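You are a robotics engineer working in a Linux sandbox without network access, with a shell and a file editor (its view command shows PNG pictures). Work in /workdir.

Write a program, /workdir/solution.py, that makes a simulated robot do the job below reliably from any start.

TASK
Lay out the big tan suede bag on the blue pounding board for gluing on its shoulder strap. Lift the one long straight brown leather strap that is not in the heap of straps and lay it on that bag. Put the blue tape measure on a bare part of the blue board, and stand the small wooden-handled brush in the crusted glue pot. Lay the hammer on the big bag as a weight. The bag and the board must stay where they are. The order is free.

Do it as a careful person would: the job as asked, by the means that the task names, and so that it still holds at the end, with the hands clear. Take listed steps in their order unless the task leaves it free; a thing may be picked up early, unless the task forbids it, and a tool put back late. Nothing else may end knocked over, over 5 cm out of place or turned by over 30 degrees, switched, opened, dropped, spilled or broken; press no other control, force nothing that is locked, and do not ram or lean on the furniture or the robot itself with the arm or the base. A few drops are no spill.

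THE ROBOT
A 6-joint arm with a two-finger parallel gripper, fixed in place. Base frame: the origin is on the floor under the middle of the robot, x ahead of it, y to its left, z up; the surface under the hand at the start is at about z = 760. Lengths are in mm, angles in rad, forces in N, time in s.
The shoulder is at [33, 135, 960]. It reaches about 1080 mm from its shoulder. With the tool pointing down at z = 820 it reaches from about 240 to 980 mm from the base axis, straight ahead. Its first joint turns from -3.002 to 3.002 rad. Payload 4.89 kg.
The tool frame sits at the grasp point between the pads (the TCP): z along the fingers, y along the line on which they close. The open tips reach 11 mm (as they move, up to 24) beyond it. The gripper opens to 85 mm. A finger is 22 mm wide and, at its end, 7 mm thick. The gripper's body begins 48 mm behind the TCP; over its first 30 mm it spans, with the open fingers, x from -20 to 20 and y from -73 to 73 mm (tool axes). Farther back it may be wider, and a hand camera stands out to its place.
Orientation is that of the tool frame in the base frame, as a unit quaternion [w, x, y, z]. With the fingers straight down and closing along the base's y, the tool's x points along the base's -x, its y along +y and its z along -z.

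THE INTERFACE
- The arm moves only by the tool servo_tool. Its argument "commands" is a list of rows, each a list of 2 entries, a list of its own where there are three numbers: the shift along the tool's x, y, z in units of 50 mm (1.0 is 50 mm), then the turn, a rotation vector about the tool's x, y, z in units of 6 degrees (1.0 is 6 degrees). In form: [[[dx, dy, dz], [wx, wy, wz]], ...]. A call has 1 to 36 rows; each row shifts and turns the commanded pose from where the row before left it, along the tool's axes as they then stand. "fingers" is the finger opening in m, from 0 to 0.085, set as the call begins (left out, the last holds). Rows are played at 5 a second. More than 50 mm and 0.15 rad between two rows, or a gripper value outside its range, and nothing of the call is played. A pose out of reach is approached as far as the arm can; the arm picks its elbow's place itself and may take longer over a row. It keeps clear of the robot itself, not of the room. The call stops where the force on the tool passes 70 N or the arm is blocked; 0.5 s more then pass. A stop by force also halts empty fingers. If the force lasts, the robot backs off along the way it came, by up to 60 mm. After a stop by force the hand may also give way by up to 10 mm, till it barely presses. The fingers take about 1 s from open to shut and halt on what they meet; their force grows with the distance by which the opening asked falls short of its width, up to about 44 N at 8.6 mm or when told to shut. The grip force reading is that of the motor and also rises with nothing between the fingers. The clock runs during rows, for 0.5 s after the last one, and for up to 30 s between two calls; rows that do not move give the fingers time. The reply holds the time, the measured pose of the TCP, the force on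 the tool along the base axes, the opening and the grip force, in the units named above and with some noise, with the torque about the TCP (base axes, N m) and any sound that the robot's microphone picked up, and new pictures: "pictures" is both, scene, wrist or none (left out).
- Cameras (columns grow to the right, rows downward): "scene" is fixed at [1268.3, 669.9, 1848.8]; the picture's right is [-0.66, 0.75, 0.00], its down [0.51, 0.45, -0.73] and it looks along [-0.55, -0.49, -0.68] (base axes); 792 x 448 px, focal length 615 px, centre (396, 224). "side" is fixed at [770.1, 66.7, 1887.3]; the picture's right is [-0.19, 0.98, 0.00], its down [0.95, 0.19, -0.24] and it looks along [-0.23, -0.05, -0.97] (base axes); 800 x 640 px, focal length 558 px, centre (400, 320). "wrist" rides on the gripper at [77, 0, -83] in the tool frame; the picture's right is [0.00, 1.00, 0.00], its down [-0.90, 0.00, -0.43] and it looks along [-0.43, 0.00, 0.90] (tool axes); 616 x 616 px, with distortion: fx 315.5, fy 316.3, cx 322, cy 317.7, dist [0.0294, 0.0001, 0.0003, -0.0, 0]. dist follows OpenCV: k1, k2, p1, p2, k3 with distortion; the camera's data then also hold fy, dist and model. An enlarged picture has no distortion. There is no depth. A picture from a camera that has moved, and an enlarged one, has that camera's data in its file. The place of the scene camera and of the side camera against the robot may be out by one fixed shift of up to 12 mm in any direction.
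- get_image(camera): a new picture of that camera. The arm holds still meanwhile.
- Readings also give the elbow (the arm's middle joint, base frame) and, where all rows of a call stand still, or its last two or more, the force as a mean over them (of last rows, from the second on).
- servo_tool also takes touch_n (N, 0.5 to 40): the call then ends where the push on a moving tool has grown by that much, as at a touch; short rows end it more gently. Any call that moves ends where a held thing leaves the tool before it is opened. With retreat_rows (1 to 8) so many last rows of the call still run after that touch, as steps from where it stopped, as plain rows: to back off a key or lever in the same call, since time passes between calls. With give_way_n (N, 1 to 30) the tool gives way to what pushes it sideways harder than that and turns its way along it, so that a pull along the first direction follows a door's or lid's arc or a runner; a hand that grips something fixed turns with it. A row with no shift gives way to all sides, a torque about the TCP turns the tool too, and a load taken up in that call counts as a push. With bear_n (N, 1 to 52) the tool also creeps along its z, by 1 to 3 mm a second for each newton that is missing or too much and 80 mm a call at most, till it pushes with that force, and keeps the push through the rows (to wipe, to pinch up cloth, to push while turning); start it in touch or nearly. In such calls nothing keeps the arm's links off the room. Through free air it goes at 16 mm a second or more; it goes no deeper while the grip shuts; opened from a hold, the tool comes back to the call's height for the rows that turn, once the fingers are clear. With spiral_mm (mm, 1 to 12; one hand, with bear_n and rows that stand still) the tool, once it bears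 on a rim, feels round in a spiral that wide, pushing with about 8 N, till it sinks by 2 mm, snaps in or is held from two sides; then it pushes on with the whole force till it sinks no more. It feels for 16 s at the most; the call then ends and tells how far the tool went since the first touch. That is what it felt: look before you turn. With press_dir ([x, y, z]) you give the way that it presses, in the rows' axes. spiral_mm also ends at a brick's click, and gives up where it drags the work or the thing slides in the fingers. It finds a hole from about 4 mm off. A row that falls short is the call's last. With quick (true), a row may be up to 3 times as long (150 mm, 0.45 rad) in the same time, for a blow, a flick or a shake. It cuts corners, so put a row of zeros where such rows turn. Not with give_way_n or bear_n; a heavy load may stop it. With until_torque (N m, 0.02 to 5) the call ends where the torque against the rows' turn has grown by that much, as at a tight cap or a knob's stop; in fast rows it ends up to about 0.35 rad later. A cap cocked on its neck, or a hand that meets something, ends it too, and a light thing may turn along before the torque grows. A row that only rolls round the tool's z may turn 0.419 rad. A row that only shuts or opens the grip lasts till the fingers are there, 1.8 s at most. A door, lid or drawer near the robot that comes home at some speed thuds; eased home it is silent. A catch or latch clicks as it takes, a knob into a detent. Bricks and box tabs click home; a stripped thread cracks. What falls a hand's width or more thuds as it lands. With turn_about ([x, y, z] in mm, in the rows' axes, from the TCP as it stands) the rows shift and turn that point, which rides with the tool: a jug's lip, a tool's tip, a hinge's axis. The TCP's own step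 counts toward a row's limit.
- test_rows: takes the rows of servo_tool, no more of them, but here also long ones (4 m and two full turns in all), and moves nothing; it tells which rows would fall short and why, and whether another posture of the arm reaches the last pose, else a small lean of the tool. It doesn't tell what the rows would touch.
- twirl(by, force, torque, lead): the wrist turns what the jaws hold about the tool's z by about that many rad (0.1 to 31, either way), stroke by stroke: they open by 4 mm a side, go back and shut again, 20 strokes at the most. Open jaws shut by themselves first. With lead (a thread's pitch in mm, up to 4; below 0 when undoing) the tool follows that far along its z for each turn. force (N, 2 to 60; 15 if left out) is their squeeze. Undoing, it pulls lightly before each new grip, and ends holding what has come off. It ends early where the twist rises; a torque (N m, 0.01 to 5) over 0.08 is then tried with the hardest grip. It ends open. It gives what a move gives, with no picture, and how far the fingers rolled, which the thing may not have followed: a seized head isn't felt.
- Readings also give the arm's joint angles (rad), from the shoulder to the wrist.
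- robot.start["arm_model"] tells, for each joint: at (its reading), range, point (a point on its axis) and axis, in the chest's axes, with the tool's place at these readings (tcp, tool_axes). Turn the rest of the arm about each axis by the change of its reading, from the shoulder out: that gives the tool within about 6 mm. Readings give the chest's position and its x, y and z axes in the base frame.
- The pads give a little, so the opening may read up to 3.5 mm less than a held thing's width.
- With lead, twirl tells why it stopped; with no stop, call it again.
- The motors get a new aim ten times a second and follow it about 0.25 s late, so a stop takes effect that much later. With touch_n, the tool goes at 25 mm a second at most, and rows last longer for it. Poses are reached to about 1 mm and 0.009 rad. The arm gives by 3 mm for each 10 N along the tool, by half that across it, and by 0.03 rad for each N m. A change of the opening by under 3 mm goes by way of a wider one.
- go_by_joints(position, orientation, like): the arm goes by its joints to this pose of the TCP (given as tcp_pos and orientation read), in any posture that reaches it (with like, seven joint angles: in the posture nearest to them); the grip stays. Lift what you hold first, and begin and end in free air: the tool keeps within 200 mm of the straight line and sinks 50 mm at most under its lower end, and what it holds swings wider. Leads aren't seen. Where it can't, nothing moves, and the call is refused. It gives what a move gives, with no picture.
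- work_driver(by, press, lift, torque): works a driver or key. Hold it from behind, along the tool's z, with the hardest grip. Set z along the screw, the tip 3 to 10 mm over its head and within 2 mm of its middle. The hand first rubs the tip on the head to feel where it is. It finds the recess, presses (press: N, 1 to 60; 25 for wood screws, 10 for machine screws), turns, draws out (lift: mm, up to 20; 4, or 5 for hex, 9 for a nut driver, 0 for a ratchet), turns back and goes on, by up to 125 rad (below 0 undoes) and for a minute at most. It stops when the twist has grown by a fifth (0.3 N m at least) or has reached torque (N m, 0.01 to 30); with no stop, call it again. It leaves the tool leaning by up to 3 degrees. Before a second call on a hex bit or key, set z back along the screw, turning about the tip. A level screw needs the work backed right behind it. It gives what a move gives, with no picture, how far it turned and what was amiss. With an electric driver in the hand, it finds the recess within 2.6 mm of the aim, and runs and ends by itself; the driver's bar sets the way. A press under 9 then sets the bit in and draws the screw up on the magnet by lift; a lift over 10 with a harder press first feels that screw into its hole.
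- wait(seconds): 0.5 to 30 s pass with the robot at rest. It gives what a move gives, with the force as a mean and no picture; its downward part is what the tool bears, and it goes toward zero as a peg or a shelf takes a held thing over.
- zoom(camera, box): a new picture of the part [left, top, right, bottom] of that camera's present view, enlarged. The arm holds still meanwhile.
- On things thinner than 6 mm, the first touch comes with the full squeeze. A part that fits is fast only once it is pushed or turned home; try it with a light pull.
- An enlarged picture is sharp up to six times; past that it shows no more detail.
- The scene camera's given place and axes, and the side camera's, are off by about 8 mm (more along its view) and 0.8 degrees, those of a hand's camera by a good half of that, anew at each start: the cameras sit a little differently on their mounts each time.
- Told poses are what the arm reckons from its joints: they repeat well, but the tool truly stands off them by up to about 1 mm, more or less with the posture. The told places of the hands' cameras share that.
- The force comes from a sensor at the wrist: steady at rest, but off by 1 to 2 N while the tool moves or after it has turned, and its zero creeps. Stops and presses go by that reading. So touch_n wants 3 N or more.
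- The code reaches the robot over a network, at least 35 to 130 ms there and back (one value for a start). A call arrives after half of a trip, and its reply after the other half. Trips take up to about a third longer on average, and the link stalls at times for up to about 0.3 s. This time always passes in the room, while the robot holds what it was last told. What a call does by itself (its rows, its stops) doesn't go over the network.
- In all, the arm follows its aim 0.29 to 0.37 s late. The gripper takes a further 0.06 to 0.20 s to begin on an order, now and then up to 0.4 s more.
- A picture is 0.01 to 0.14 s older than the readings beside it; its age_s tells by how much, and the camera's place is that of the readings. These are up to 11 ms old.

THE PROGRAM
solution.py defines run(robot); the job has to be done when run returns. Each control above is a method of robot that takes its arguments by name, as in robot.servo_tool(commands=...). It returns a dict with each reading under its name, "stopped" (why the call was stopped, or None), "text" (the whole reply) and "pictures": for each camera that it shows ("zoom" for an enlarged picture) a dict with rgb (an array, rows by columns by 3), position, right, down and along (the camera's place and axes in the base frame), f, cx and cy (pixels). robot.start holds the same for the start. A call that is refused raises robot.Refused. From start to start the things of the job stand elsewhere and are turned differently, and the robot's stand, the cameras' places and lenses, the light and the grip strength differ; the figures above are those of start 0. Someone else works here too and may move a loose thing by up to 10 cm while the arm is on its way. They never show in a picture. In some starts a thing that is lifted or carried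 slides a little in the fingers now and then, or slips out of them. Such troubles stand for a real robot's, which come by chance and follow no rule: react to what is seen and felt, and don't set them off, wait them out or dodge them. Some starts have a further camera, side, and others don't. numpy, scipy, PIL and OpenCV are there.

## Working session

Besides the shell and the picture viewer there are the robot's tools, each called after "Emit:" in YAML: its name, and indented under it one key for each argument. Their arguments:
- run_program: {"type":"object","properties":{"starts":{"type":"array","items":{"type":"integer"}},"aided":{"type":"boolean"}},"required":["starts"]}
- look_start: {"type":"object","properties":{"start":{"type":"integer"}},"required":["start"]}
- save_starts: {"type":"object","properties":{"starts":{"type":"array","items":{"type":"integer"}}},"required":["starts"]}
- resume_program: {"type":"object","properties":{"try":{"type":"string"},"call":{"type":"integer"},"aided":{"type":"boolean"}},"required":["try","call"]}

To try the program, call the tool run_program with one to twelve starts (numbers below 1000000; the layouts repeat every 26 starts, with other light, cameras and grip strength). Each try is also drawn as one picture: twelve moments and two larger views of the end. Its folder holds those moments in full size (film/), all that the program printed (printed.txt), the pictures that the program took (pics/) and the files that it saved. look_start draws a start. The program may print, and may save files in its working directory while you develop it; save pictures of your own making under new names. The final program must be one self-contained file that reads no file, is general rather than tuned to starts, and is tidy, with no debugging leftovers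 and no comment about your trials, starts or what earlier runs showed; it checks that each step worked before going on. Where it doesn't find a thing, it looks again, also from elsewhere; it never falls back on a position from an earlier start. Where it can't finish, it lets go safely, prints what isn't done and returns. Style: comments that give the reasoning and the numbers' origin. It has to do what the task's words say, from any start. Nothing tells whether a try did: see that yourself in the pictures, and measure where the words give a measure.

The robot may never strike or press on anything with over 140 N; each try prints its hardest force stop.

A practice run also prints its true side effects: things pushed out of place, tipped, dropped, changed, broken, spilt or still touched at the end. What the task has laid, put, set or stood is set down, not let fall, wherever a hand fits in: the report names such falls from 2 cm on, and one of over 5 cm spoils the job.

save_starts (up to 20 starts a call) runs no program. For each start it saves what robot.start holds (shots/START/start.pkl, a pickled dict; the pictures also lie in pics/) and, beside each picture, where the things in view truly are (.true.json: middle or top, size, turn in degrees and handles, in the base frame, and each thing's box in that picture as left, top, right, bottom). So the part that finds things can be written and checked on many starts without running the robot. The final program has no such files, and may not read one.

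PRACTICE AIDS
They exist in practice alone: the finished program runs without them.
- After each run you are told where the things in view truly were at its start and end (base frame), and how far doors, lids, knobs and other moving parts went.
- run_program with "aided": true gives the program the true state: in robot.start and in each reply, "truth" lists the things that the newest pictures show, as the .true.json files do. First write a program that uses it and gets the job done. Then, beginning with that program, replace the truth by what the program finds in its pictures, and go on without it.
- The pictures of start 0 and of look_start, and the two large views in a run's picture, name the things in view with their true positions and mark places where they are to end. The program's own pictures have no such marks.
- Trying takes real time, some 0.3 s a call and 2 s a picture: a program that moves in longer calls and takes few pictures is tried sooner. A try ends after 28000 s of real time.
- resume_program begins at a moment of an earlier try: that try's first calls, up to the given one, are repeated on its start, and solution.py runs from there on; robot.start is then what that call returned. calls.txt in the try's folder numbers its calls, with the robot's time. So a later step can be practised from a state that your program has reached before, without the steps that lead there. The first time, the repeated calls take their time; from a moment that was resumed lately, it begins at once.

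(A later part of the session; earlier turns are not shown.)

View /workdir/v/a.png

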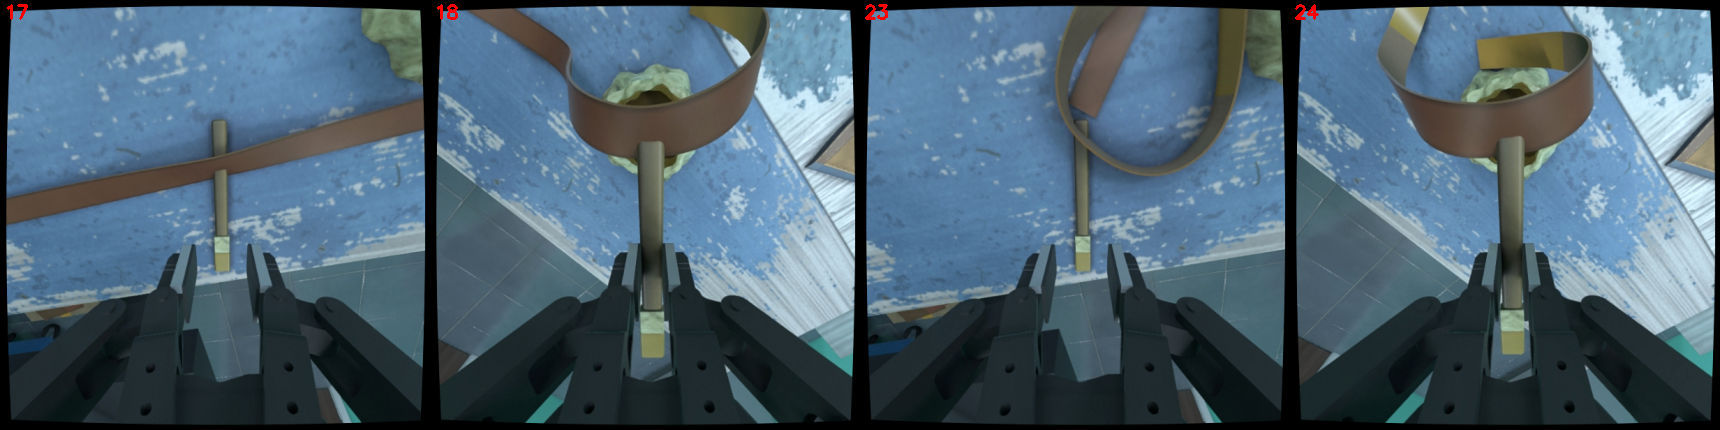

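```bash
cd /workdir && wc -l src/*.py && cat build.sh && cat src/a_head.py src/c_arm.py
```

```text
   58 src/a_head.py
  349 src/b_see.py
  133 src/c_arm.py
  433 src/d_job.py
  973 total
#!/bin/bash
# build.sh            -> final file;   build.sh injN -> with the development hook
cd /workdir
python - "$@" <<'P'
import sys,glob
s='\n\n\n'.join(open(f).read().strip('\n') for f in sorted(glob.glob('src/*.py')))+'\n'
if len(sys.argv)>1: s+=open('dev/hook.py').read()+open(f'dev/{sys.argv[1]}.py').read()
compile(s,'solution.py','exec'); open('solution.py','w').write(s); print(len(s.splitlines()),'lines')
P
"""Lays out a suede bag for gluing: hammer and strap on the bag, tape measure on
the bare board, brush in the glue pot.

Everything is found with the wrist camera, by fitting coloured models of the
things to its pictures. Lengths are in mm and angles in rad. The work frame has
the base's axes and its origin where the arm's first axis meets the plane of
the bench, so z is a height above the bench. A thing's pose is (x, y, z, yaw),
with z the height of what it lies on.
"""
import itertools
import math

import cv2
import numpy as np
from scipy.optimize import least_squares
from scipy.spatial.transform import Rotation

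rad = math.radians

# In the base frame: the first joint's axis (arm model) and the bench top (task sheet).
ORIGIN = np.array([60.0, 0.0, 760.0])


def wrap(angle):
    return (angle + math.pi) % (2 * math.pi) - math.pi


def ahead(yaw):
    return np.array([math.cos(yaw), math.sin(yaw)])


def bearing(vector):
    return math.atan2(vector[1], vector[0])


def distance(a, b=(0, 0)):
    """Level distance between two points, or of one from the arm's axis."""
    return math.hypot(a[0] - b[0], a[1] - b[1])


def placed(poses, points):
    """Points (x, y, z) of a thing's own frame, with the thing at one pose or at many."""
    poses, points = np.asarray(poses, np.float32)[..., None, :], np.asarray(points, np.float32)
    cos, sin = np.cos(poses[..., 3]), np.sin(poses[..., 3])
    x = poses[..., 0] + cos * points[:, 0] - sin * points[:, 1]
    y = poses[..., 1] + sin * points[:, 0] + cos * points[:, 1]
    return np.stack([x, y, poses[..., 2] + points[:, 2]], -1)


def shifted(pose, x=0.0, y=0.0, z=0.0, turn=0.0):
    """A pose moved along its own axes and then turned."""
    return np.append(placed(pose, [(x, y, z)])[0], pose[3] + turn).astype(float)


def grid(*axes):
    """All combinations of the values given for each axis, one to a row."""
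    return np.stack(np.meshgrid(*axes, indexing='ij'), -1).reshape(-1, len(axes))

# ---------------------------------------------------------------- moving

TRAVEL = 220  # TCP height at which the finger tips pass over the brush standing in the pot (186)
NEAREST = 280
STILL = [[0, 0, 0], [0, 0, 0]]  # a servo row that doesn't move


class Mishap(Exception):
    """A step didn't go as planned; the message tells how."""


class Slip(Mishap):
    """The held thing has left the fingers."""


def tool_axes(yaw, pitch):
    """The fingers point down at pitch 0. yaw is the heading of the side away from the camera,
    and pitch swings the fingers towards that side."""
    return Rotation.from_euler('ZY', [yaw, -pitch]).as_matrix() @ np.diag([-1, 1, -1])


def lean(point):
    """The wrist can't come nearer than 280 mm to the arm's axis (arm model), so nearer in the
    whole hand leans outward. The wrist is 240 mm behind the TCP."""
    angle = math.asin(np.clip(NEAREST - distance(point), 0, 140) / 240)
    return Rotation.from_rotvec((*angle * ahead(bearing(point) + math.pi / 2), 0)).as_matrix()


def tip_reach(opening):
    """How far the finger tips stand beyond the TCP: they swing out as they shut."""
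    return np.interp(opening, (0, 30, 45, 60, 85), (24, 23.3, 21.5, 18.7, 11))


def within_reach(point, z):
    """The nearest place to a point that the downward hand reaches at height z (arm model)."""
    farthest = np.interp(z, (110, 220, 300, 440, 590), (895, 865, 835, 750, 610))
    return np.append(ahead(bearing(point)) * np.clip(distance(point), 200, farthest), z)


class Arm:
    def __init__(self, robot):
        self.robot, self.lens = robot, Lens()
        self.taken_from = None  # the grip pose at which the thing in the hand was picked up
        self.read(robot.start)

    def read(self, reply):
        self.place = np.array(reply['tcp_pos']) - ORIGIN
        self.axes = Rotation.from_quat(np.roll(reply['orientation'], -1)).as_matrix()
        self.opening = reply['gripper_width']
        first_joint, upright = reply['joint angles'][0], lean(self.place).T @ self.axes
        self.yaw = first_joint + wrap(math.atan2(-upright[0, 1], upright[1, 1]) - first_joint)
        self.pitch = math.atan2(upright[:2, 2] @ ahead(self.yaw), -upright[2, 2])

    def play(self, rows, **options):
        """Runs servo rows. Returns whether they ended at a touch that was asked for."""
        for first in range(0, len(rows), 36):
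            try:
                reply = self.robot.servo_tool(commands=rows[first:first + 36], **options)
            except self.robot.Refused as refusal:
                raise Mishap(f'a move was refused: {refusal}') from refusal
            self.read(reply)
            stopped = reply['stopped'] or ''
            if self.taken_from is not None and (self.opening < 0.6 or 'left the tool' in stopped):
                self.taken_from = None
                raise Slip('it slipped out of the fingers')
            if 'as much as was asked' in stopped:
                return True
            if stopped:
                raise Mishap(stopped)
        return False

    def move(self, place, yaw=None, pitch=None, step=45, swing=False, **options):
        """Goes to a place in rows of at most step mm: straight, or swinging about the arm's axis."""
        place = np.array(place[:3], float)
        # The wrist rolls 175 degrees either way from the first joint, which lags the tool's
        # bearing because the shoulder stands 135 mm to its side.
        first_joint = bearing(place) - math.asin(min(1, 135 / distance(place)))
        yaw = self.yaw if yaw is None else first_joint + np.clip(wrap(yaw - first_joint), -3, 3)
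        ends = np.array([(*self.place, self.yaw, self.pitch),
                         (*place, yaw, self.pitch if pitch is None else pitch)])
        length = np.linalg.norm(place - self.place)
        if swing:
            ends[:, :2] = [(distance(end), bearing(end)) for end in ends]
            length = np.linalg.norm((ends[1] - ends[0])[:3] * (1, ends[:, 0].max(), 1))
        if min(distance(place), distance(self.place)) < NEAREST and distance(place, self.place) > 15:
            step = min(step, 15)  # the lean's change counts towards a row's 0.15 rad
        turn = np.linalg.norm(ends[1, 3:] - ends[0, 3:])
        count = max(1, math.ceil(length / step), math.ceil(turn / min(0.14, step / 250)))
        rows, last, axes = [], self.place, self.axes
        for way in np.linspace(*ends, count + 1)[1:]:
            point = np.append(way[0] * ahead(way[1]), way[2]) if swing else way[:3]
            turned = lean(point) @ tool_axes(*way[3:])
            rows.append([((point - last) @ axes / 50).tolist(),
                         (Rotation.from_matrix(axes.T @ turned).as_rotvec() / rad(6)).tolist()])
            last, axes = point, turned
        return self.play(rows, **options)

    def to_height(self, z, **options):
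        return self.move((*self.place[:2], z), **options)

    def feel_down(self, z, force=4, step=4):
        """Sinks slowly towards height z. Returns whether it met something on the way. The arm
        stops 0.3 s late and gives 3 mm for 10 N, so 4 mm rows press with 20 N at the most."""
        return self.to_height(z, step=step, touch_n=force)

    def travel(self, place, yaw, pitch=0.0, **options):
        """Rises over everything on the bench, if need be, and swings to a place up there."""
        if self.place[2] < TRAVEL - 10:
            self.move(within_reach(self.place, TRAVEL), pitch=0.0, step=30)
        self.move(place, yaw, pitch, swing=True, **options)

    def rest(self, rows=2, **options):
        self.play([STILL] * rows, **options)

    def set_fingers(self, opening):
        self.rest(3, fingers=opening / 1000)

    def let_go(self, gap=16):
        """Opens just enough to come off the thing without nudging it."""
        self.taken_from = None
        self.set_fingers(min(85, self.opening + gap))

    def look(self):
        self.rest()  # a picture is up to 0.14 s older than its readings, so stand still first
        picture = self.robot.get_image(camera='wrist')['pictures']['wrist']
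        return View(picture, self.place, self.axes, self.opening, self.lens)

    def look_down_on(self, point, yaw=None, **options):
        """Looks from nearly straight above, where a thing's height hardly shifts its picture.
        The camera is 77 mm behind the TCP; 15 mm more put the point mid-picture."""
        yaw = bearing(point) if yaw is None else yaw
        self.travel(within_reach(point[:2] + 62 * ahead(yaw), TRAVEL + point[2]), yaw, **options)
        return self.look()
```

```bash
cd /workdir && cat src/d_job.py
```

```text
# ---------------------------------------------------------------- the job

TRIES = 7
CARRY = 140  # TCP height at which a held thing clears the pot (83) and the bag (92)

# Places in the bag's frame. The strap only fits along the bag's long diagonal. The hammer lies
# beside it on the flat part near the mouth, handle downhill; it would slide off the stuffed part.
STRAP_TAIL = (-218, -197, 0, rad(37.5))
HAMMER_GRIP = (68, -96, 0, rad(-55))


class Job:
    """Each of the steps hammer, tape, brush and strap looks where its thing is. It returns True
    if the thing is in place; if not, it moves it there and returns False, to be called again."""

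    def __init__(self, robot):
        self.arm = Arm(robot)
        self.views, self.layout = [], None
        self.surveys = 0
        self.stale = True      # whether anything may have moved since the last survey
        self.last_seen = {}    # by step: where its thing was last seen or left
        self.set_down = set()  # steps whose thing was last let go gently and at its place

    # ------------------------------------------------ finding

    def survey(self):
        """Pictures of all the bench within reach, from two arcs; every second set lies between
        and beyond the first. The views overlap by half, as the mount's calibration needs."""
        bearings = np.radians((72, 36, 0, -36, -72) if self.surveys % 2 else (54, 18, -18, -54))
        if bearing(self.arm.place) < 0:
            bearings = -bearings
        self.surveys += 1
        self.views, self.stale = [], False
        for radius, pitch, sweep in ((420, 0.0, bearings), (600, rad(15), -bearings)):
            for yaw in sweep:
                self.arm.travel((*radius * ahead(yaw), 440), yaw, pitch, fingers=0.085)
                self.views.append(self.arm.look())

    def look_over_bag(self, centre):
        """From 550 mm up, the camera takes in the whole bag and board."""
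        yaw = bearing(centre)
        self.arm.travel(within_reach(centre[:2] - 130 * ahead(yaw), 470), yaw, rad(5), fingers=0.085)
        return self.arm.look()

    def bag(self):
        self.survey()
        calibrate_mount(self.views, self.arm.lens)
        spot = calibrate_colour(self.views, self.arm.lens)
        if spot is not None:
            view = self.look_over_bag(spot)
            score, bag = BAG.search(view, level_bench, spot, 250, 15)
            if score > 0.4:
                self.layout = Layout(bag, self.views + [view])
        return self.layout is not None

    def best_fit(self, models, view, *area):
        fits = [(*model.search(view, self.layout.ground, *area), model) for model in models]
        return max(fits, key=lambda fit: fit[0])

    def leads(self, name, models):
        """Places worth a close look: where the thing was last, then the best fits in the
        survey, then those in a fresh survey."""
        if name in self.last_seen:
            yield self.last_seen.pop(name)
        for fresh in (False, True):
            if fresh:
                self.survey()
            tried = []
            for score, pose, _ in sorted((self.best_fit(models, view) for view in self.views),
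                                         key=lambda fit: -fit[0]):
                if score > 0.2 and len(tried) < 2 and all(distance(pose, old) > 60 for old in tried):
                    tried.append(pose)
                    yield pose

    def find(self, name, *models):
        """Measures a thing from straight above. Returns its pose and the model that fits."""
        for spot in self.leads(name, models):
            for _ in range(3):
                view = self.arm.look_down_on(spot, fingers=0.085)
                score, pose, model = self.best_fit(models, view, spot, 160, 4)
                if score < 0.35:  # true fits from here score over 0.4, false ones under 0.3
                    break
                if distance(pose, spot) < 50:
                    self.last_seen[name] = pose
                    return pose, model
                spot = pose
        raise Mishap(f'the {name} is nowhere to be seen')

    # ------------------------------------------------ handling

    def approach(self, grip, opening, height):
        """Brings the open hand over a grip pose and returns the view from there."""
        if distance(within_reach(grip, 0), grip) > 20:
            raise Mishap('it is out of reach')
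        self.arm.travel(within_reach(grip, TRAVEL), grip[3], fingers=opening / 1000)
        self.arm.move(grip[:3] + (0, 0, height), grip[3])
        return self.arm.look()

    def confirm(self, model, pose, view):
        """A last look before the fingers go down: things may be moved while the arm travels."""
        score, now = model.search(view, lambda points: pose[2], pose, 30, 3)
        if score < 0.25 or distance(now, pose) > 20:
            raise Mishap('it is no longer where it was seen')

    def grasp(self, grip, width, tips):
        """Sinks over a thing of this width and shuts on it, with the tips so high off the ground."""
        arm, reach = self.arm, tip_reach(self.arm.opening)
        arm.move((*grip[:2] - reach * arm.axes[:2, 2], arm.place[2]), grip[3])
        under = self.layout.ground(placed(grip, grid((-11, 11), (-arm.opening / 2, arm.opening / 2), [0])))
        ground = under.max()
        doubt = 20 if ground > BOARD_TOP else 5  # the bag's height is known only roughly
        if arm.feel_down(ground + reach + max(doubt, tips) + 3):
            raise Mishap('a finger came down on something')
        # A low grip needs the ground's height to the millimetre, so the tips feel for it.
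        if arm.feel_down(reach + (ground + tips if tips > 5 else under.min() - doubt), step=2):
            ground = arm.place[2] - reach
            arm.to_height(arm.place[2] + 5)  # takes the load off, which bends the arm
        arm.to_height(ground + tips + tip_reach(width))
        if width < 10:  # the first touch on a thin thing comes with the full squeeze: go in two steps
            arm.set_fingers(16)
        self.shut_on(width)

    def shut_on(self, width):
        arm, self.stale = self.arm, True
        arm.set_fingers(0)
        # The pads give by up to 3.5 mm, and a thing may be caught by its thin side.
        if not 0.5 * width - 2 < arm.opening < 1.2 * width + 4:
            raise Mishap(f'the fingers shut to {arm.opening:.0f} mm, not to about {width} mm')
        arm.taken_from = np.append(arm.place, arm.yaw)

    def carry(self, goal):
        """Takes the held thing to a grip pose and lowers it there till it touches."""
        arm = self.arm
        arm.to_height(max(CARRY, arm.place[2] + 40), step=20)
        arm.move(within_reach(goal, CARRY), goal[3], step=28, swing=True)
        arm.rest()
        if not arm.feel_down(goal[2]):
            raise Mishap('there is no ground where it was to be set down')

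    def recover(self):
        """Puts a held thing back where it came from, and frees the hand."""
        arm = self.arm
        if arm.taken_from is not None:
            arm.to_height(arm.place[2] + 90, step=20)  # straight out of the pot, should it be in it
            arm.move(within_reach(arm.taken_from, TRAVEL), arm.taken_from[3], 0.0, step=28, swing=True)
            arm.feel_down(arm.taken_from[2] - 5)
        arm.let_go()
        arm.travel(within_reach(arm.place, TRAVEL), arm.yaw)

    # ------------------------------------------------ the hammer and the tape measure

    def hammer(self):
        arm, layout = self.arm, self.layout
        pose, _ = self.find('hammer', HAMMER)
        head_and_middle = placed(pose, [(-147, 0, 0), (-50, 0, 0)])
        if 'hammer' in self.set_down and layout.look_up(layout.in_bag, head_and_middle).min() > 15:
            return True
        self.set_down.discard('hammer')
        # Close to the head, for balance, yet with the finger (22 wide) clear of the claw.
        grip = shifted(pose, -114)
        grip[2] = layout.ground(grip)
        self.confirm(HAMMER, pose, self.approach(grip, 42, 120))
        self.grasp(grip, 18, tips=1.5)
        goal = shifted(layout.bag, *HAMMER_GRIP)
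        self.carry(goal)
        # A level hammer touches the bag with the TCP at 41. A touch well before that means that
        # it has swung head down in the fingers, and would topple: bearing on the head while
        # the hand backs along the handle lays it flat.
        if arm.place[2] > 55:
            arm.play([[[-2 / 50, 0, 0], [0, 0, 0]]] * 22 + [STILL] * 3, bear_n=8)
        if arm.place[2] < 65:
            self.set_down.add('hammer')
        arm.let_go()
        self.last_seen['hammer'] = shifted(goal, 114, z=layout.ground(goal))
        return False

    def bare_spot(self):
        """The roomiest bare part of the board within reach, away from the hammer and the
        strap's tail, which may both overhang the bag."""
        layout = self.layout
        points = layout.points.reshape(-1, 3)
        room = layout.in_bare.ravel() * (np.hypot(points[:, 0], points[:, 1]) < 860)
        for end in (shifted(layout.bag, *STRAP_TAIL), shifted(shifted(layout.bag, *HAMMER_GRIP), 180)):
            room = np.minimum(room, np.linalg.norm(points[:, :2] - end[:2], axis=1) - 80)
        if room.max() < 35:  # half the case's length
            raise Mishap('no bare part of the board is in reach')
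        return points[room.argmax()]

    def tape(self):
        pose, model = self.find('tape', TAPE_ON_EDGE, TAPE_ON_SIDE)
        grip, width = ((shifted(pose), 32) if model is TAPE_ON_EDGE
                       else (shifted(pose, 17, turn=math.pi / 2), 67))
        if 'tape' in self.set_down and self.layout.look_up(self.layout.in_bare, grip) > 30:
            return True
        self.set_down.discard('tape')
        spot = self.bare_spot()
        grip[3] = bearing(grip) + wrap(2 * (grip[3] - bearing(grip))) / 2  # either way round will do
        self.confirm(model, pose, self.approach(grip, min(85, width + 28), 130))
        self.grasp(grip, width, tips=9)  # the pads then lie on the middle of the case
        self.carry(np.append(spot, self.layout.bag[3]))
        self.arm.let_go()
        self.set_down.add('tape')
        self.last_seen['tape'] = spot
        return False

    # ------------------------------------------------ the brush

    def brush(self):
        arm = self.arm
        pot, _ = self.find('pot', POT)
        in_pot = ('brush' in self.last_seen or 'brush' in self.set_down) and self.look_into(pot)
        if in_pot:
            foot, way = in_pot
            if 'brush' in self.set_down and way[2] > math.cos(rad(35)):
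                return True
            self.take_from_pot(foot, way)
            to_tip = 125
        else:
            to_tip, way = self.take_from_bench(pot), (*-ahead(arm.yaw), 0)
            if arm.taken_from is None:
                return False
        to_butt = way @ arm.axes  # the brush's direction in tool axes
        self.set_down.discard('brush')
        arm.to_height(TRAVEL, step=25)

        # The hand will lie nearly level, pointing across the arm: the arm model reaches that
        # pose over all the bench with this heading.
        yaw = bearing(pot) + rad(np.interp(distance(pot), (600, 700, 880), (-80, -88, -110)))
        for _ in range(3):
            view = arm.look_down_on(pot, yaw, step=35)
            score, seen, _ = self.best_fit([POT], view, pot, 160, 4)
            if score < 0.35:
                raise Mishap('the pot is no longer where it was seen')
            moved, pot = distance(seen, pot), seen
            if moved < 30:
                break
        self.last_seen['pot'] = self.last_seen['brush'] = pot
        self.stand_in(pot, yaw, to_butt, to_tip)
        self.set_down.add('brush')
        return False

    def look_into(self, pot):
        """The tip and direction of the brush if it is in the pot. It takes two views to tell
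        its slant, and to tell it from a brush that lies behind the pot."""
        views = [self.arm.look_down_on(pot[:3] + (*-110 * ahead(yaw), 100), yaw)
                 for yaw in bearing(pot) + np.radians((45, 135))]
        score, foot, way = brush_in(pot, views)
        return (foot, way) if score > 0.26 else None  # an empty pot scores under 0.15

    def take_from_pot(self, foot, way):
        """Takes a brush that slants in the pot by the part of its handle over the rim."""
        arm, grip = self.arm, foot + 125 * way
        arm.travel(within_reach(grip, TRAVEL), bearing(-way), fingers=0.045)
        if arm.move(grip + (0, 0, 16), step=4, touch_n=4):
            raise Mishap('a finger came down on something')
        self.shut_on(13)
        arm.move(arm.place + 30 * way, step=10)

    def take_from_bench(self, pot):
        """Takes the lying brush. Returns how far from its tip it is held."""
        arm = self.arm
        pose, _ = self.find('brush', BRUSH)
        offset, draw = self.brush_grip(pose, pot)
        grip = shifted(pose, offset)
        self.confirm(BRUSH, pose, self.approach(grip, 30, 120))
        self.grasp(grip, 13, tips=1)
        if draw:
            arm.to_height(arm.place[2] + 4, step=4)
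            arm.move(arm.place + draw, step=10, touch_n=6)
        if BRUSH_TIP - offset < 85:
            # Held so near the tip, the hand would meet the pot's rim. The brush is laid down
            # again with a better part of its handle on the spot where the fingers fitted.
            self.carry(shifted(grip, offset - 5))
            arm.let_go()
        return BRUSH_TIP - offset

    def brush_grip(self, pose, pot):
        """Where along the brush to take it, with the fingers clear of the strap and the pot,
        and the shift that draws it clear of the strap, if they cross."""
        line = whole_strap(self.strap_traces())
        if line is None:
            return 0.0, None
        strap = np.array([along(line, way) for way in np.arange(0, lengths(line)[-1], 4)])

        def gap(points):  # to the edge of the strap, which is 26 wide
            return np.linalg.norm(points[..., None, :2] - strap[:, :2], axis=-1).min(-1) - 13

        steps = np.arange(BRUSH_BUTT + 13, 67, 3.0)  # the handle and the ferrule
        footprint = grid((-11, 0, 11), (-22, 0, 22), [0])
        clear = np.array([gap(placed(shifted(pose, x), footprint)).min() for x in steps])
        from_pot = np.array([distance(shifted(pose, x), pot) for x in steps])
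        # Most weight is on 6 mm of room for the fingers, next on not having to grip twice.
        worth = (10 * np.minimum(clear, 6) + np.minimum(clear, 12) + np.minimum(from_pot, 140) / 2
                 - 30 * (BRUSH_TIP - steps < 85) - np.abs(steps) / 20)
        offset = steps[worth.argmax()]
        # A strap that lies over the brush would be lifted with it, so the brush is drawn out:
        # square to the strap, which slides all too easily along itself, and by 35 mm more than
        # it takes, as the strap may follow a little.
        body = placed(pose, grid(np.arange(BRUSH_BUTT, BRUSH_TIP + 1, 5.0), [0], [0]))[:, :2]
        if gap(body).min() > 8:
            return offset, None
        crossing = min(strap, key=lambda point: distance(point, body[gap(body).argmin()]))
        away = ahead(crossing[3] + math.pi / 2)
        away *= np.sign((shifted(pose, offset) - crossing)[:2] @ away)
        length = 13 + 8 + 35 - ((body - crossing[:2]) @ away).min()
        while length > 10 and min(distance(point + length * away, pot) for point in body) < 75:
            length -= 5  # stops short of the pot
        return offset, (*length * away, 0)

    def stand_in(self, pot, yaw, to_butt, to_tip):
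        """Turns the held brush bristles down, feels for the pot's floor, and leans it on the rim."""
        arm = self.arm
        # 6 degrees short of upright, leaning away from the hand.
        pitch = max(rad(-88), rad(-84) - math.asin(to_butt[2]))
        tip = tool_axes(yaw, pitch) @ ((0, 0, 20) - to_tip * to_butt)  # held 20 mm beyond the TCP
        arm.move(pot[:3] + (0, 0, 125) - tip, yaw, pitch, step=30)
        arm.move(pot[:3] + (0, 0, 100) - tip, yaw, pitch)
        arm.rest()
        touched = arm.feel_down(pot[2] + POT_FLOOR - 15 - tip[2], force=3)
        floor = arm.place[2]
        if not touched or floor + tip[2] > pot[2] + POT_FLOOR + 25:
            raise Mishap("the brush didn't come down on the pot's floor")
        # 32 mm off the middle the handle is sure to rest on the uneven rim. With a gap it would
        # tip over when let go, and its bristles would skid across the floor.
        arm.to_height(floor + 2)
        arm.move(arm.place - (*32 * ahead(yaw), 0), step=4)
        arm.to_height(floor + 0.3)
        arm.let_go(12)
        arm.move(arm.place - 55 * arm.axes[:, 2], step=15)
        arm.move(within_reach(pot[:2] + 90 * ahead(yaw), 300), pitch=0.0, step=30)

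    # ------------------------------------------------ the strap

    def strap(self):
        layout = self.layout
        if self.stale:
            self.survey()
            self.views.append(self.look_over_bag(layout.bag))
        lines = self.strap_traces()
        # Traced points are 20 mm apart. The strap's last fifth lies along the bag's narrow horn
        # and may count as outside.
        if 'strap' in self.set_down and any(
                20 * (layout.look_up(layout.in_bag, line) > 0).sum() > 0.6 * STRAP_LENGTH for line in lines):
            return True
        line = whole_strap(lines)
        if line is None:
            raise Mishap('the long strap is nowhere to be seen')
        # Held 165 mm from one end, its long part can hang free within the arm's reach, and its
        # short part still lies down flat ahead of the hand. The end nearer the bag saves turning
        # it round, but the fingers must not pinch the bag with it.
        short = 165
        grips = [along(way, lengths(way)[-1] - short) for way in (line, line[::-1] + (0, 0, 0, math.pi))]
        grip = min(grips, key=lambda pose: (layout.look_up(layout.in_bag, pose) > -20,
                                            distance(pose, layout.bag)))
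        view = self.approach(grip, 45, 170)
        score, piece = STRAP_PIECE.refine(view, grip)
        if score < 0.3:
            raise Mishap('it is no longer where it was seen')
        seen = trace_strap([view], layout.ground, piece)
        closer = along(seen, lengths(seen)[-1] - short)
        if distance(closer, grip) > 30:
            raise Mishap('it is no longer where it was seen')
        self.set_down.discard('strap')
        self.grasp(closer, 5, tips=0.3)  # it folds along its length between the finger tips
        self.drape(STRAP_LENGTH - short)
        self.set_down.add('strap')
        return False

    def strap_traces(self):
        """Bands of leather in the survey, each as poses from end to end."""
        ground = self.layout.ground
        pieces = sorted((STRAP_PIECE.search(view, ground, pitch=12) for view in self.views),
                        key=lambda fit: -fit[0])
        return [trace_strap(self.views, ground, pose) for score, pose in pieces[:6] if score > 0.3]

    def drape(self, long):
        """Lifts the strap till its long part hangs free, sets the tail on the bag's corner and
        pays the rest out along the diagonal."""
        arm = self.arm
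        tail = shifted(self.layout.bag, *STRAP_TAIL)
        while distance(shifted(tail, long)) > 1015:  # the reach with the hand leaning out
            tail = shifted(tail, -5)
        top = long + 110  # the tail then hangs just over the bag and the pot
        # Rising towards the long part peels it off the bench instead of dragging it.
        arm.move(within_reach(arm.place[:2] - 150 * ahead(arm.yaw), top), step=30)
        arm.move(shifted(tail, 10, z=top), tail[3], rad(32), step=20)
        arm.rest(6)  # lets it stop swinging
        # Set straight down, the tail could buckle either way and twist. So it is lowered behind
        # the bag's corner and swept over it, which bends it backward. From there the hand stays
        # a little nearer to the tail than the strap is long, so as not to drag it.
        for way, z in ((10, long + 45), (130, long + 35), (235, long - 70), (long - 120, 220),
                       (long - 30, 120), (long - 3, 75)):
            arm.move(shifted(tail, way, z=z), step=18)
        arm.move(shifted(tail, long, z=25), step=5, touch_n=3)
        arm.let_go(42)
        arm.move(shifted(tail, long - 60, z=arm.place[2] + 100))

    # ------------------------------------------------ the whole

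    def see_to(self, step):
        """Repeats a step till it reports success."""
        name = step.__name__
        for _ in range(TRIES):
            try:
                if step():
                    return True
            except Mishap as mishap:
                print(f'{name}: {mishap}')
                self.stale = True
                if isinstance(mishap, Slip):
                    self.last_seen[name] = self.arm.place * (1, 1, 0)
                try:
                    self.recover()
                except Mishap as second:
                    print(f'{name}: {second}')
        return False


def run(robot):
    job = Job(robot)
    if not job.see_to(job.bag):
        print("Nothing is done: the bag wasn't found.")
        return
    # The strap comes last, since the tape measure or the brush may lie on it.
    lacks = {job.hammer: "the hammer isn't on the bag",
             job.tape: "the tape measure isn't on the bare board",
             job.brush: "the brush isn't standing in the pot",
             job.strap: "the strap isn't on the bag"}
    done = [step for step in lacks if job.see_to(step)]
    # A later step may have upset an earlier one, so all are looked at once more.
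    done = [step for step in done if job.see_to(step)]
    undone = [lack for step, lack in lacks.items() if step not in done]
    print('Not done: ' + '; '.join(undone) + '.' if undone else 'All done.')
```

```bash
cd /workdir && ./build.sh && cat src/b_see.py
```

```text
977 lines

# ---------------------------------------------------------------- seeing

# A colour is (ln R/G, ln B/G, ln brightness). Exposure and colour cast only add a constant
# to these, so each material is given by its difference from the bag's suede, as measured in
# wrist pictures, and by how far shade, gloss and grain spread it.
SUEDE_AS_SEEN = (0.13, -0.23)
MATERIALS = {
    'suede': ((0.00, 0.00, 0.00), (0.06, 0.11, 0.22)),
    'board': ((-0.93, 0.50, -0.10), (0.22, 0.12, 0.60)),
    'strap': ((0.03, 0.14, -0.20), (0.08, 0.055, 0.40)),
    'grip': ((-0.18, 0.20, -0.40), (0.06, 0.05, 0.50)),
    'steel': ((-0.32, 0.37, -0.95), (0.14, 0.12, 0.45)),
    'shank': ((-0.37, 0.41, -0.55), (0.10, 0.07, 0.45)),
    'case': ((-0.23, 0.27, -0.55), (0.06, 0.06, 0.35)),
    'button': ((-0.52, 0.76, -0.30), (0.14, 0.12, 0.50)),
    'wood': ((-0.11, 0.08, -0.30), (0.05, 0.08, 0.30)),
    'upright wood': ((-0.13, -0.02, -0.65), (0.09, 0.13, 0.45)),
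    'ferrule': ((-0.22, 0.06, 0.20), (0.06, 0.08, 0.30)),
    'bristle': ((-0.09, -0.14, -0.05), (0.05, 0.12, 0.30)),
    'crust': ((-0.24, 0.03, 0.00), (0.06, 0.09, 0.45)),
    'glue': ((0.00, -0.42, -1.25), (0.08, 0.26, 0.55)),
}


class Lens:
    """What is learnt about the wrist camera at the start and holds for all its pictures."""

    def __init__(self):
        self.mount = np.zeros(6)  # its shift and turn from the told place, in tool axes
        self.suede = np.zeros(3)  # the colour that it gives the bag


class View:
    """One wrist picture, with the geometry to look up any point of the room in it."""

    def __init__(self, picture, tool, tool_axes, opening, lens):
        self.lens, self.tool_axes, self.likeness = lens, tool_axes, {}
        self.told_place = np.array(picture['position']) - ORIGIN
        self.told_axes = np.array([picture['right'], picture['down'], picture['along']]).T
        self.matrix = np.array([[picture['f'], 0, picture['cx']],
                                [0, picture['fy'], picture['cy']], [0, 0, 1]])
        self.rgb = cv2.undistort(picture['rgb'], self.matrix, np.array(picture['dist']))
        logs = np.log(cv2.GaussianBlur(self.rgb.astype(np.float32), (0, 0), 0.9) + 4)
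        self.colour = np.dstack([logs[..., 0] - logs[..., 1], logs[..., 2] - logs[..., 1],
                                 logs.mean(2)])
        self.free = (cv2.erode(self.rgb.max(2), np.ones((5, 5))) > 0) & self.past_fingers(tool, opening)

    def past_fingers(self, tool, opening):
        """The pixels that look past the finger tips (tool z 24, x within 11) or between the pads."""
        rows, columns = np.indices(self.rgb.shape[:2])
        rays = np.dstack([columns, rows, np.ones_like(rows)]) @ (
            self.tool_axes.T @ self.told_axes @ np.linalg.inv(self.matrix)).T
        eye = (self.told_place - tool) @ self.tool_axes
        x, y = (eye[:2] + rays[..., :2] / rays[..., 2:] * (27 - eye[2])).transpose(2, 0, 1)
        return (x > 19) | ((x > -50) & (np.abs(y) < opening / 2 - 5))

    def camera(self):
        shift, turn = self.lens.mount.reshape(2, 3) @ self.tool_axes.T
        return self.told_place + shift, Rotation.from_rotvec(turn).as_matrix() @ self.told_axes

    def on_level(self, pixels, z=0.0):
        """Where the rays through these pixels meet the level z."""
        place, axes = self.camera()
        rays = np.c_[pixels, np.ones(len(pixels))] @ np.linalg.inv(self.matrix).T @ axes.T
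        return place + rays * ((z - place[2]) / rays[:, 2:])

    def shows(self, material, points):
        """How like the material (0 to 1) the picture is at these points; NaN where hidden."""
        if material not in self.likeness:
            mean, spread = MATERIALS[material]
            off = (self.colour - np.float32(self.lens.suede + mean)) / np.float32(spread)
            self.likeness[material] = np.where(self.free, np.exp(-0.5 * (off ** 2).sum(2)), np.nan)
        place, axes = self.camera()
        seen = (np.float32(points) - np.float32(place)) @ np.float32(axes @ self.matrix.T)
        pixels = (seen[..., :2] / np.maximum(seen[..., 2:], 1e-3)).clip(-9, 9999)
        return cv2.remap(self.likeness[material], pixels.reshape(len(pixels), -1, 2), None,
                         cv2.INTER_LINEAR, borderValue=np.nan).reshape(pixels.shape[:-1])


def calibrate_mount(views, lens):
    """Finds how the camera really sits: marks on the bench must fall on the same spot from
    every view. The told place is some 5 mm off, more than the grips here can spare."""
    sift = cv2.SIFT_create(1500, contrastThreshold=0.02)
    marks = [sift.detectAndCompute(cv2.cvtColor(view.rgb, cv2.COLOR_RGB2GRAY),
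                                   np.uint8(view.free)) for view in views]
    pairs = []
    for (one, (keys1, codes1)), (two, (keys2, codes2)) in itertools.combinations(zip(views, marks), 2):
        if distance(one.told_place, two.told_place) > 450 or min(len(keys1), len(keys2)) < 2:
            continue
        both = np.array([keys1[best.queryIdx].pt + keys2[best.trainIdx].pt
                         for best, second in cv2.BFMatcher().knnMatch(codes1, codes2, 2)
                         if best.distance < 0.75 * second.distance]).reshape(-1, 4)
        # Marks that disagree by more than the mount can explain aren't on the bench.
        gaps = np.linalg.norm(one.on_level(both[:, :2]) - two.on_level(both[:, 2:]), axis=1)
        pairs.append((one, two, both[gaps < 25]))

    usual = np.array([3, 3, 3, 0.005, 0.005, 0.005])  # the mount's play on each axis

    def misfit(mount):
        lens.mount = mount
        gaps = [(one.on_level(both[:, :2]) - two.on_level(both[:, 2:]))[:, :2].ravel()
                for one, two, both in pairs]
        return np.concatenate(gaps + [mount / usual])

    for tolerance in (3.0, 0.7):
        lens.mount = least_squares(misfit, lens.mount, loss='cauchy', f_scale=tolerance,
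                                   x_scale=usual).x


def calibrate_colour(views, lens):
    """Takes the widest patch of tan as the bag and its colour as the reference.
    Returns the patch's place, or None if there is none as wide as a hand."""
    widest, spot = 50, None
    for view in views:
        tan = view.free & (np.abs(view.colour[..., :2] - SUEDE_AS_SEEN).max(2) < 0.13)
        depth = cv2.distanceTransform(np.pad(cv2.medianBlur(np.uint8(tan), 7), 1), cv2.DIST_L2, 5)
        radius, (column, row) = cv2.minMaxLoc(depth[1:-1, 1:-1])[1::2]
        if radius > widest:
            widest, spot = radius, view.on_level([(column, row)], 40)[0]
            rows, columns = np.indices(tan.shape)
            lens.suede = np.median(view.colour[np.hypot(columns - column, rows - row) < radius], 0)
    return spot


def beside(line, offsets, pitch):
    """Points along a line of (x, y, z), set out to its right by each offset."""
    points = []
    for a, b in zip(np.array(line[:-1], float), np.array(line[1:], float)):
        right = np.array([b[1] - a[1], a[0] - b[0], 0]) / distance(a, b)
        count = max(1, round(distance(a, b) / pitch))
        points += [a + (b - a) * (i + 0.5) / count + right * offset
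                   for i in range(count) for offset in offsets]
    return np.array(points)


def closed(*corners):
    return [*corners, corners[0]]


def box(x0, x1, half_width, z):
    return closed((x0, -half_width, z), (x1, -half_width, z), (x1, half_width, z), (x0, half_width, z))


def ring(radius, z):
    return closed(*[(*radius * ahead(i * math.pi / 8), z) for i in range(16)])


class Model:
    """A thing as patches of colour. It fits where the picture shows each patch's material just
    inside the patch's outline and not outside it, which asks nothing of the ground it lies on.
    A patch is (material, share of the score, anticlockwise outline, how far to look inside,
    how far outside); the first patch covers the origin. turns is how many headings to try."""

    def __init__(self, turns, *patches):
        self.turns, self.material, self.z = turns, patches[0][0], np.mean(patches[0][2], 0)[2]
        self.patches = [(material, share, beside(outline, (-0.4 * inside, -inside), 1.5 * inside),
                         beside(outline, (outside - 0.6 * inside, outside), 1.5 * inside))
                        for material, share, outline, inside, outside in patches]
        self.size = max(np.abs(outer[:, :2]).max() for *_, outer in self.patches)

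    def score(self, view, poses, most=999):
        """0 for no fit to 1 for a perfect one, from at most so many points of each patch."""
        total, in_sight = 0.0, 0.0
        for material, share, inner, outer in self.patches:
            some = np.linspace(0, len(inner) - 1, min(most, len(inner))).astype(int)
            contrast = (view.shows(material, placed(poses, inner[some]))
                        - view.shows(material, placed(poses, outer[some])))
            seen = np.isfinite(contrast).mean(1)
            # Averaging the roots favours a fit of all patches over a perfect fit of one.
            total = total + share * np.sqrt(seen * np.nan_to_num(contrast).mean(1).clip(0))
            in_sight = in_sight + share * seen
        return (total / np.maximum(in_sight, 0.75)) ** 2

    def refine(self, view, pose, step=4.0):
        """Climbs from a pose to the best fit near it. Returns (score, pose)."""
        moves = grid((0, -1, 1), (0, -1, 1), [0], (0, -1 / self.size, 1 / self.size))
        for _ in range(40):
            scores = self.score(view, pose + step * moves)
            pose = pose + step * moves[scores.argmax()]
            if scores.argmax() == 0:
                step /= 2
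                if step < 0.5:
                    break
        return scores.max(), pose

    def search(self, view, ground, centre=(0, 0), radius=1000, pitch=6):
        """The best fit within the radius, as (score, pose). ground gives heights at points."""
        steps = np.arange(-radius, radius + 1.0, pitch)
        spots = grid(steps, steps, [0], [0])
        spots = spots[np.hypot(spots[:, 0], spots[:, 1]) <= radius] + (*centre[:2], 0, 0)
        spots[:, 2] = ground(spots)
        like = [view.shows(self.material, some[:, :3] + (0, 0, self.z)) for some in chunks(spots)]
        spots = spots[np.concatenate(like) > 0.4]
        if not len(spots):
            return 0.0, None
        poses = np.repeat(spots, self.turns, 0)
        poses[:, 3] = np.arange(len(poses)) % self.turns * (2 * math.pi / self.turns)
        for most, keep in ((5, 1500), (15, 100), (999, 4)):  # sift, cheaply at first
            scores = np.concatenate([self.score(view, some, most) for some in chunks(poses)])
            poses = poses[np.argsort(-scores)[:keep]]
        return max((self.refine(view, pose) for pose in poses), key=lambda fit: fit[0])


def chunks(rows):
    """OpenCV looks up at most 32767 rows at a time."""
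    return np.array_split(rows, len(rows) // 30000 + 1)


# The things' sizes were measured in pictures taken from straight above them.
# Hammer: x runs from the head to the end of the grip. The claw is left out, so that the
# model fits with either side up.
HAMMER = Model(60, ('grip', 0.5, box(-67, 67, 12, 18), 5, 5),
               ('shank', 0.25, [(-67, -8, 21), (-67, 8, 21)], 4, 4),
               ('steel', 0.25, box(-161, -133, 50, 15), 6, 22))
# Tape measure on its edge: x runs along the case towards the button.
TAPE_ON_EDGE = Model(24, ('case', 0.6, closed((-32, -15, 48), (-12, -16, 63), (17, -16, 60),
                                              (17, 16, 60), (-12, 16, 63), (-32, 15, 48)), 5, 5),
                     ('button', 0.4, box(15, 29, 8, 56), 4, 4))
# Tape measure on its side: x runs from its flat base to its round top. The origin is on the
# blue disc, beside the black label and 17 mm short of the case's middle.
TAPE_ON_SIDE = Model(24, ('button', 0.5, np.add(ring(27, 32), (19, 0, 0)), 4, 4),
                     ('case', 0.5, closed((-16, -35, 28), (15, -35, 28), (40, -24, 28), (50, 0, 28),
                                          (40, 24, 28), (15, 35, 28), (-16, 35, 28)), 4, 5))
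# Brush: x runs from the butt to the bristles.
BRUSH = Model(60, ('wood', 0.5, box(-53, 53, 6, 6), 3.5, 3.5),
              ('ferrule', 0.25, box(55, 76, 8, 7), 4, 4),
              ('bristle', 0.25, box(77, 102, 8, 6), 4, 4))
BRUSH_BUTT, BRUSH_TIP = -53, 102
POT_FLOOR, POT_RIM = 31, 83  # the floor is the glue's skin, as felt with the brush
POT = Model(1, ('glue', 0.5, ring(35, POT_RIM), 7, 7), ('crust', 0.5, ring(47, POT_RIM), 8, 50))
# Bag: x runs from its stuffed bottom to its hollow-cut mouth.
BAG_OUTLINE = [(-203, -208, 45), (0, -217, 30), (190, -230, 15), (160, -175, 15), (133, -100, 15),
               (125, -20, 15), (145, 45, 15), (200, 110, 15), (262, 178, 15), (130, 198, 25),
               (0, 218, 38), (-130, 235, 45), (-150, 160, 80), (-170, 70, 90), (-190, -30, 88),
               (-200, -130, 75)]
BAG = Model(60, ('suede', 1.0, closed(*BAG_OUTLINE), 18, 18))
STRAP_LENGTH = 640
# A short piece of the strap, given by its two edges alone.
STRAP_PIECE = Model(24, ('strap', 0.5, [(-25, -13, 2), (25, -13, 2)], 5, 5),
                    ('strap', 0.5, [(25, 13, 2), (-25, 13, 2)], 5, 5))


def stripe(views, material, pose, steps, half_width):
    """How much more the pose's x axis looks like the material than its two sides do, at each
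    of the steps along it and in the view that shows this best."""
    points = placed(pose, grid(steps, half_width * np.array([-0.4, 0.4, -1.6, 1.6]), [0]))
    like = np.array([view.shows(material, points).reshape(-1, 4) for view in views])
    return np.nan_to_num(like @ (0.5, 0.5, -0.5, -0.5)).max(0)


def stripe_end(views, material, pose, length, half_width):
    """How far along the pose's x axis a stripe goes on, up to the given length."""
    steps = np.arange(0, length, 2.0)
    contrast = stripe(views, material, pose, steps, half_width)
    return steps[np.cumsum(contrast - 0.2).argmax()]


def trace_strap(views, ground, pose):
    """Follows a band of leather both ways from a piece of it. Returns poses from end to end."""
    halves = []
    sideways, turns = grid(np.arange(-4, 4.1), rad(3) * np.arange(-7, 8)).T
    for start in (pose, shifted(pose, turn=math.pi)):
        line, good = [start], 1
        while len(line) - good < 5 and len(line) < 45:  # bridges up to 80 mm under other things
            steps = np.c_[20 * np.cos(turns / 2), 20 * np.sin(turns / 2) + sideways, 0 * turns]
            poses = np.c_[placed(line[-1], steps), line[-1][3] + turns]
            poses[:, 2] = ground(poses)
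            scores = np.max([STRAP_PIECE.score(view, poses) for view in views], 0)
            if scores.max() > 0.3:
                line.append(poses[(scores - 0.3 * np.abs(turns)).argmax()])
                good = len(line)
            else:
                line.append(shifted(line[-1], 20))
        last = shifted(line[good - 1], -15)
        end = shifted(last, stripe_end(views, 'strap', last, 80, 13))
        halves.append(np.array(line[:good - 1] + [end]))
    return np.r_[halves[1][:0:-1] - (0, 0, 0, math.pi), halves[0]]


def lengths(line):
    """How far along a line of poses each of them is."""
    return np.r_[0, np.cumsum(np.linalg.norm(np.diff(line[:, :2], axis=0), axis=1))]


def along(line, way):
    """The pose so far along a line of poses."""
    return np.array([np.interp(way, lengths(line), column) for column in line.T])


def whole_strap(lines):
    """The traced line that is as long as the strap, if any: those in the heap are traced for
    much shorter stretches, as they cross and cover each other."""
    fitting = [line for line in lines if abs(lengths(line)[-1] - STRAP_LENGTH) < 70]
    return min(fitting, key=lambda line: abs(lengths(line)[-1] - STRAP_LENGTH), default=None)


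def brush_in(pot, views):
    """Tries all ways for the brush to lean in the pot, its tip on the floor and its handle on
    the rim, against all these views. Returns the best one's score, tip and direction."""
    x, y, towards = grid(*[np.arange(-35, 36, 5.0)] * 2, rad(5) * np.arange(72)).T
    tips = np.c_[x, y, np.full_like(x, POT_FLOOR)]
    ways = np.c_[31 * np.cos(towards), 31 * np.sin(towards), np.full_like(x, POT_RIM)] - tips
    ways /= np.linalg.norm(ways, axis=1, keepdims=True)
    points = (pot[:3] + tips)[:, None] + ways[:, None] * np.arange(80, 151, 10)[:, None]
    fits = []
    for view in views:
        aside = np.cross(ways[:, None], points - view.camera()[0])
        aside *= 13 / np.linalg.norm(aside, axis=-1, keepdims=True)
        left, middle, right = (view.shows('upright wood', points + side * aside) for side in (-1, 0, 1))
        fits.append(np.nan_to_num(middle - np.maximum(left, right)).mean(1))
    scores = np.min(fits, 0)
    return scores.max(), pot[:3] + tips[scores.argmax()], ways[scores.argmax()]


BOARD_TOP = 10


class Layout:
    """The bag and the board under it, as maps with 5 mm cells in the bag's frame."""
    STEPS = np.arange(-450, 451, 5.0)

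    def __init__(self, bag, views):
        self.bag = bag
        cells = grid(self.STEPS, self.STEPS, [BOARD_TOP]).reshape(len(self.STEPS), -1, 3)
        self.points = placed(bag, cells.reshape(-1, 3)).reshape(cells.shape)
        outline = np.float32(BAG_OUTLINE)[:, :2].copy()
        # How far each cell is inside the bag's outline, and inside the bare part of the board.
        self.in_bag = np.array([[cv2.pointPolygonTest(outline, (x, y), True) for x, y, _ in row]
                                for row in cells.tolist()])
        blue = np.nan_to_num([view.shows('board', self.points) for view in views]).max(0) > 0.3
        bare = cv2.medianBlur(np.uint8(blue & (self.in_bag < 0)), 5)
        self.in_bare = 5 * cv2.distanceTransform(bare, cv2.DIST_L2, 5)
        # The stuffed bag is a wedge, measured by stereo: thick at the bottom, flat at the mouth.
        wedge = np.interp(cells[..., 0], (-200, -100, 0, 100, 250), (80, 60, 38, 24, 15))
        self.heights = np.where(self.in_bag > 0, wedge, cells[..., 2] * bare)

    def look_up(self, chart, points):
        offsets, yaw = np.asarray(points)[..., :2] - self.bag[:2], self.bag[3]
        rows, columns = (np.rint((offsets @ ahead(axis) - self.STEPS[0]) / 5).astype(int)
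                         .clip(0, len(self.STEPS) - 1) for axis in (yaw, yaw + math.pi / 2))
        return chart[rows, columns]

    def ground(self, points):
        return self.look_up(self.heights, points)


def level_bench(points):
    return np.zeros(len(points))
```

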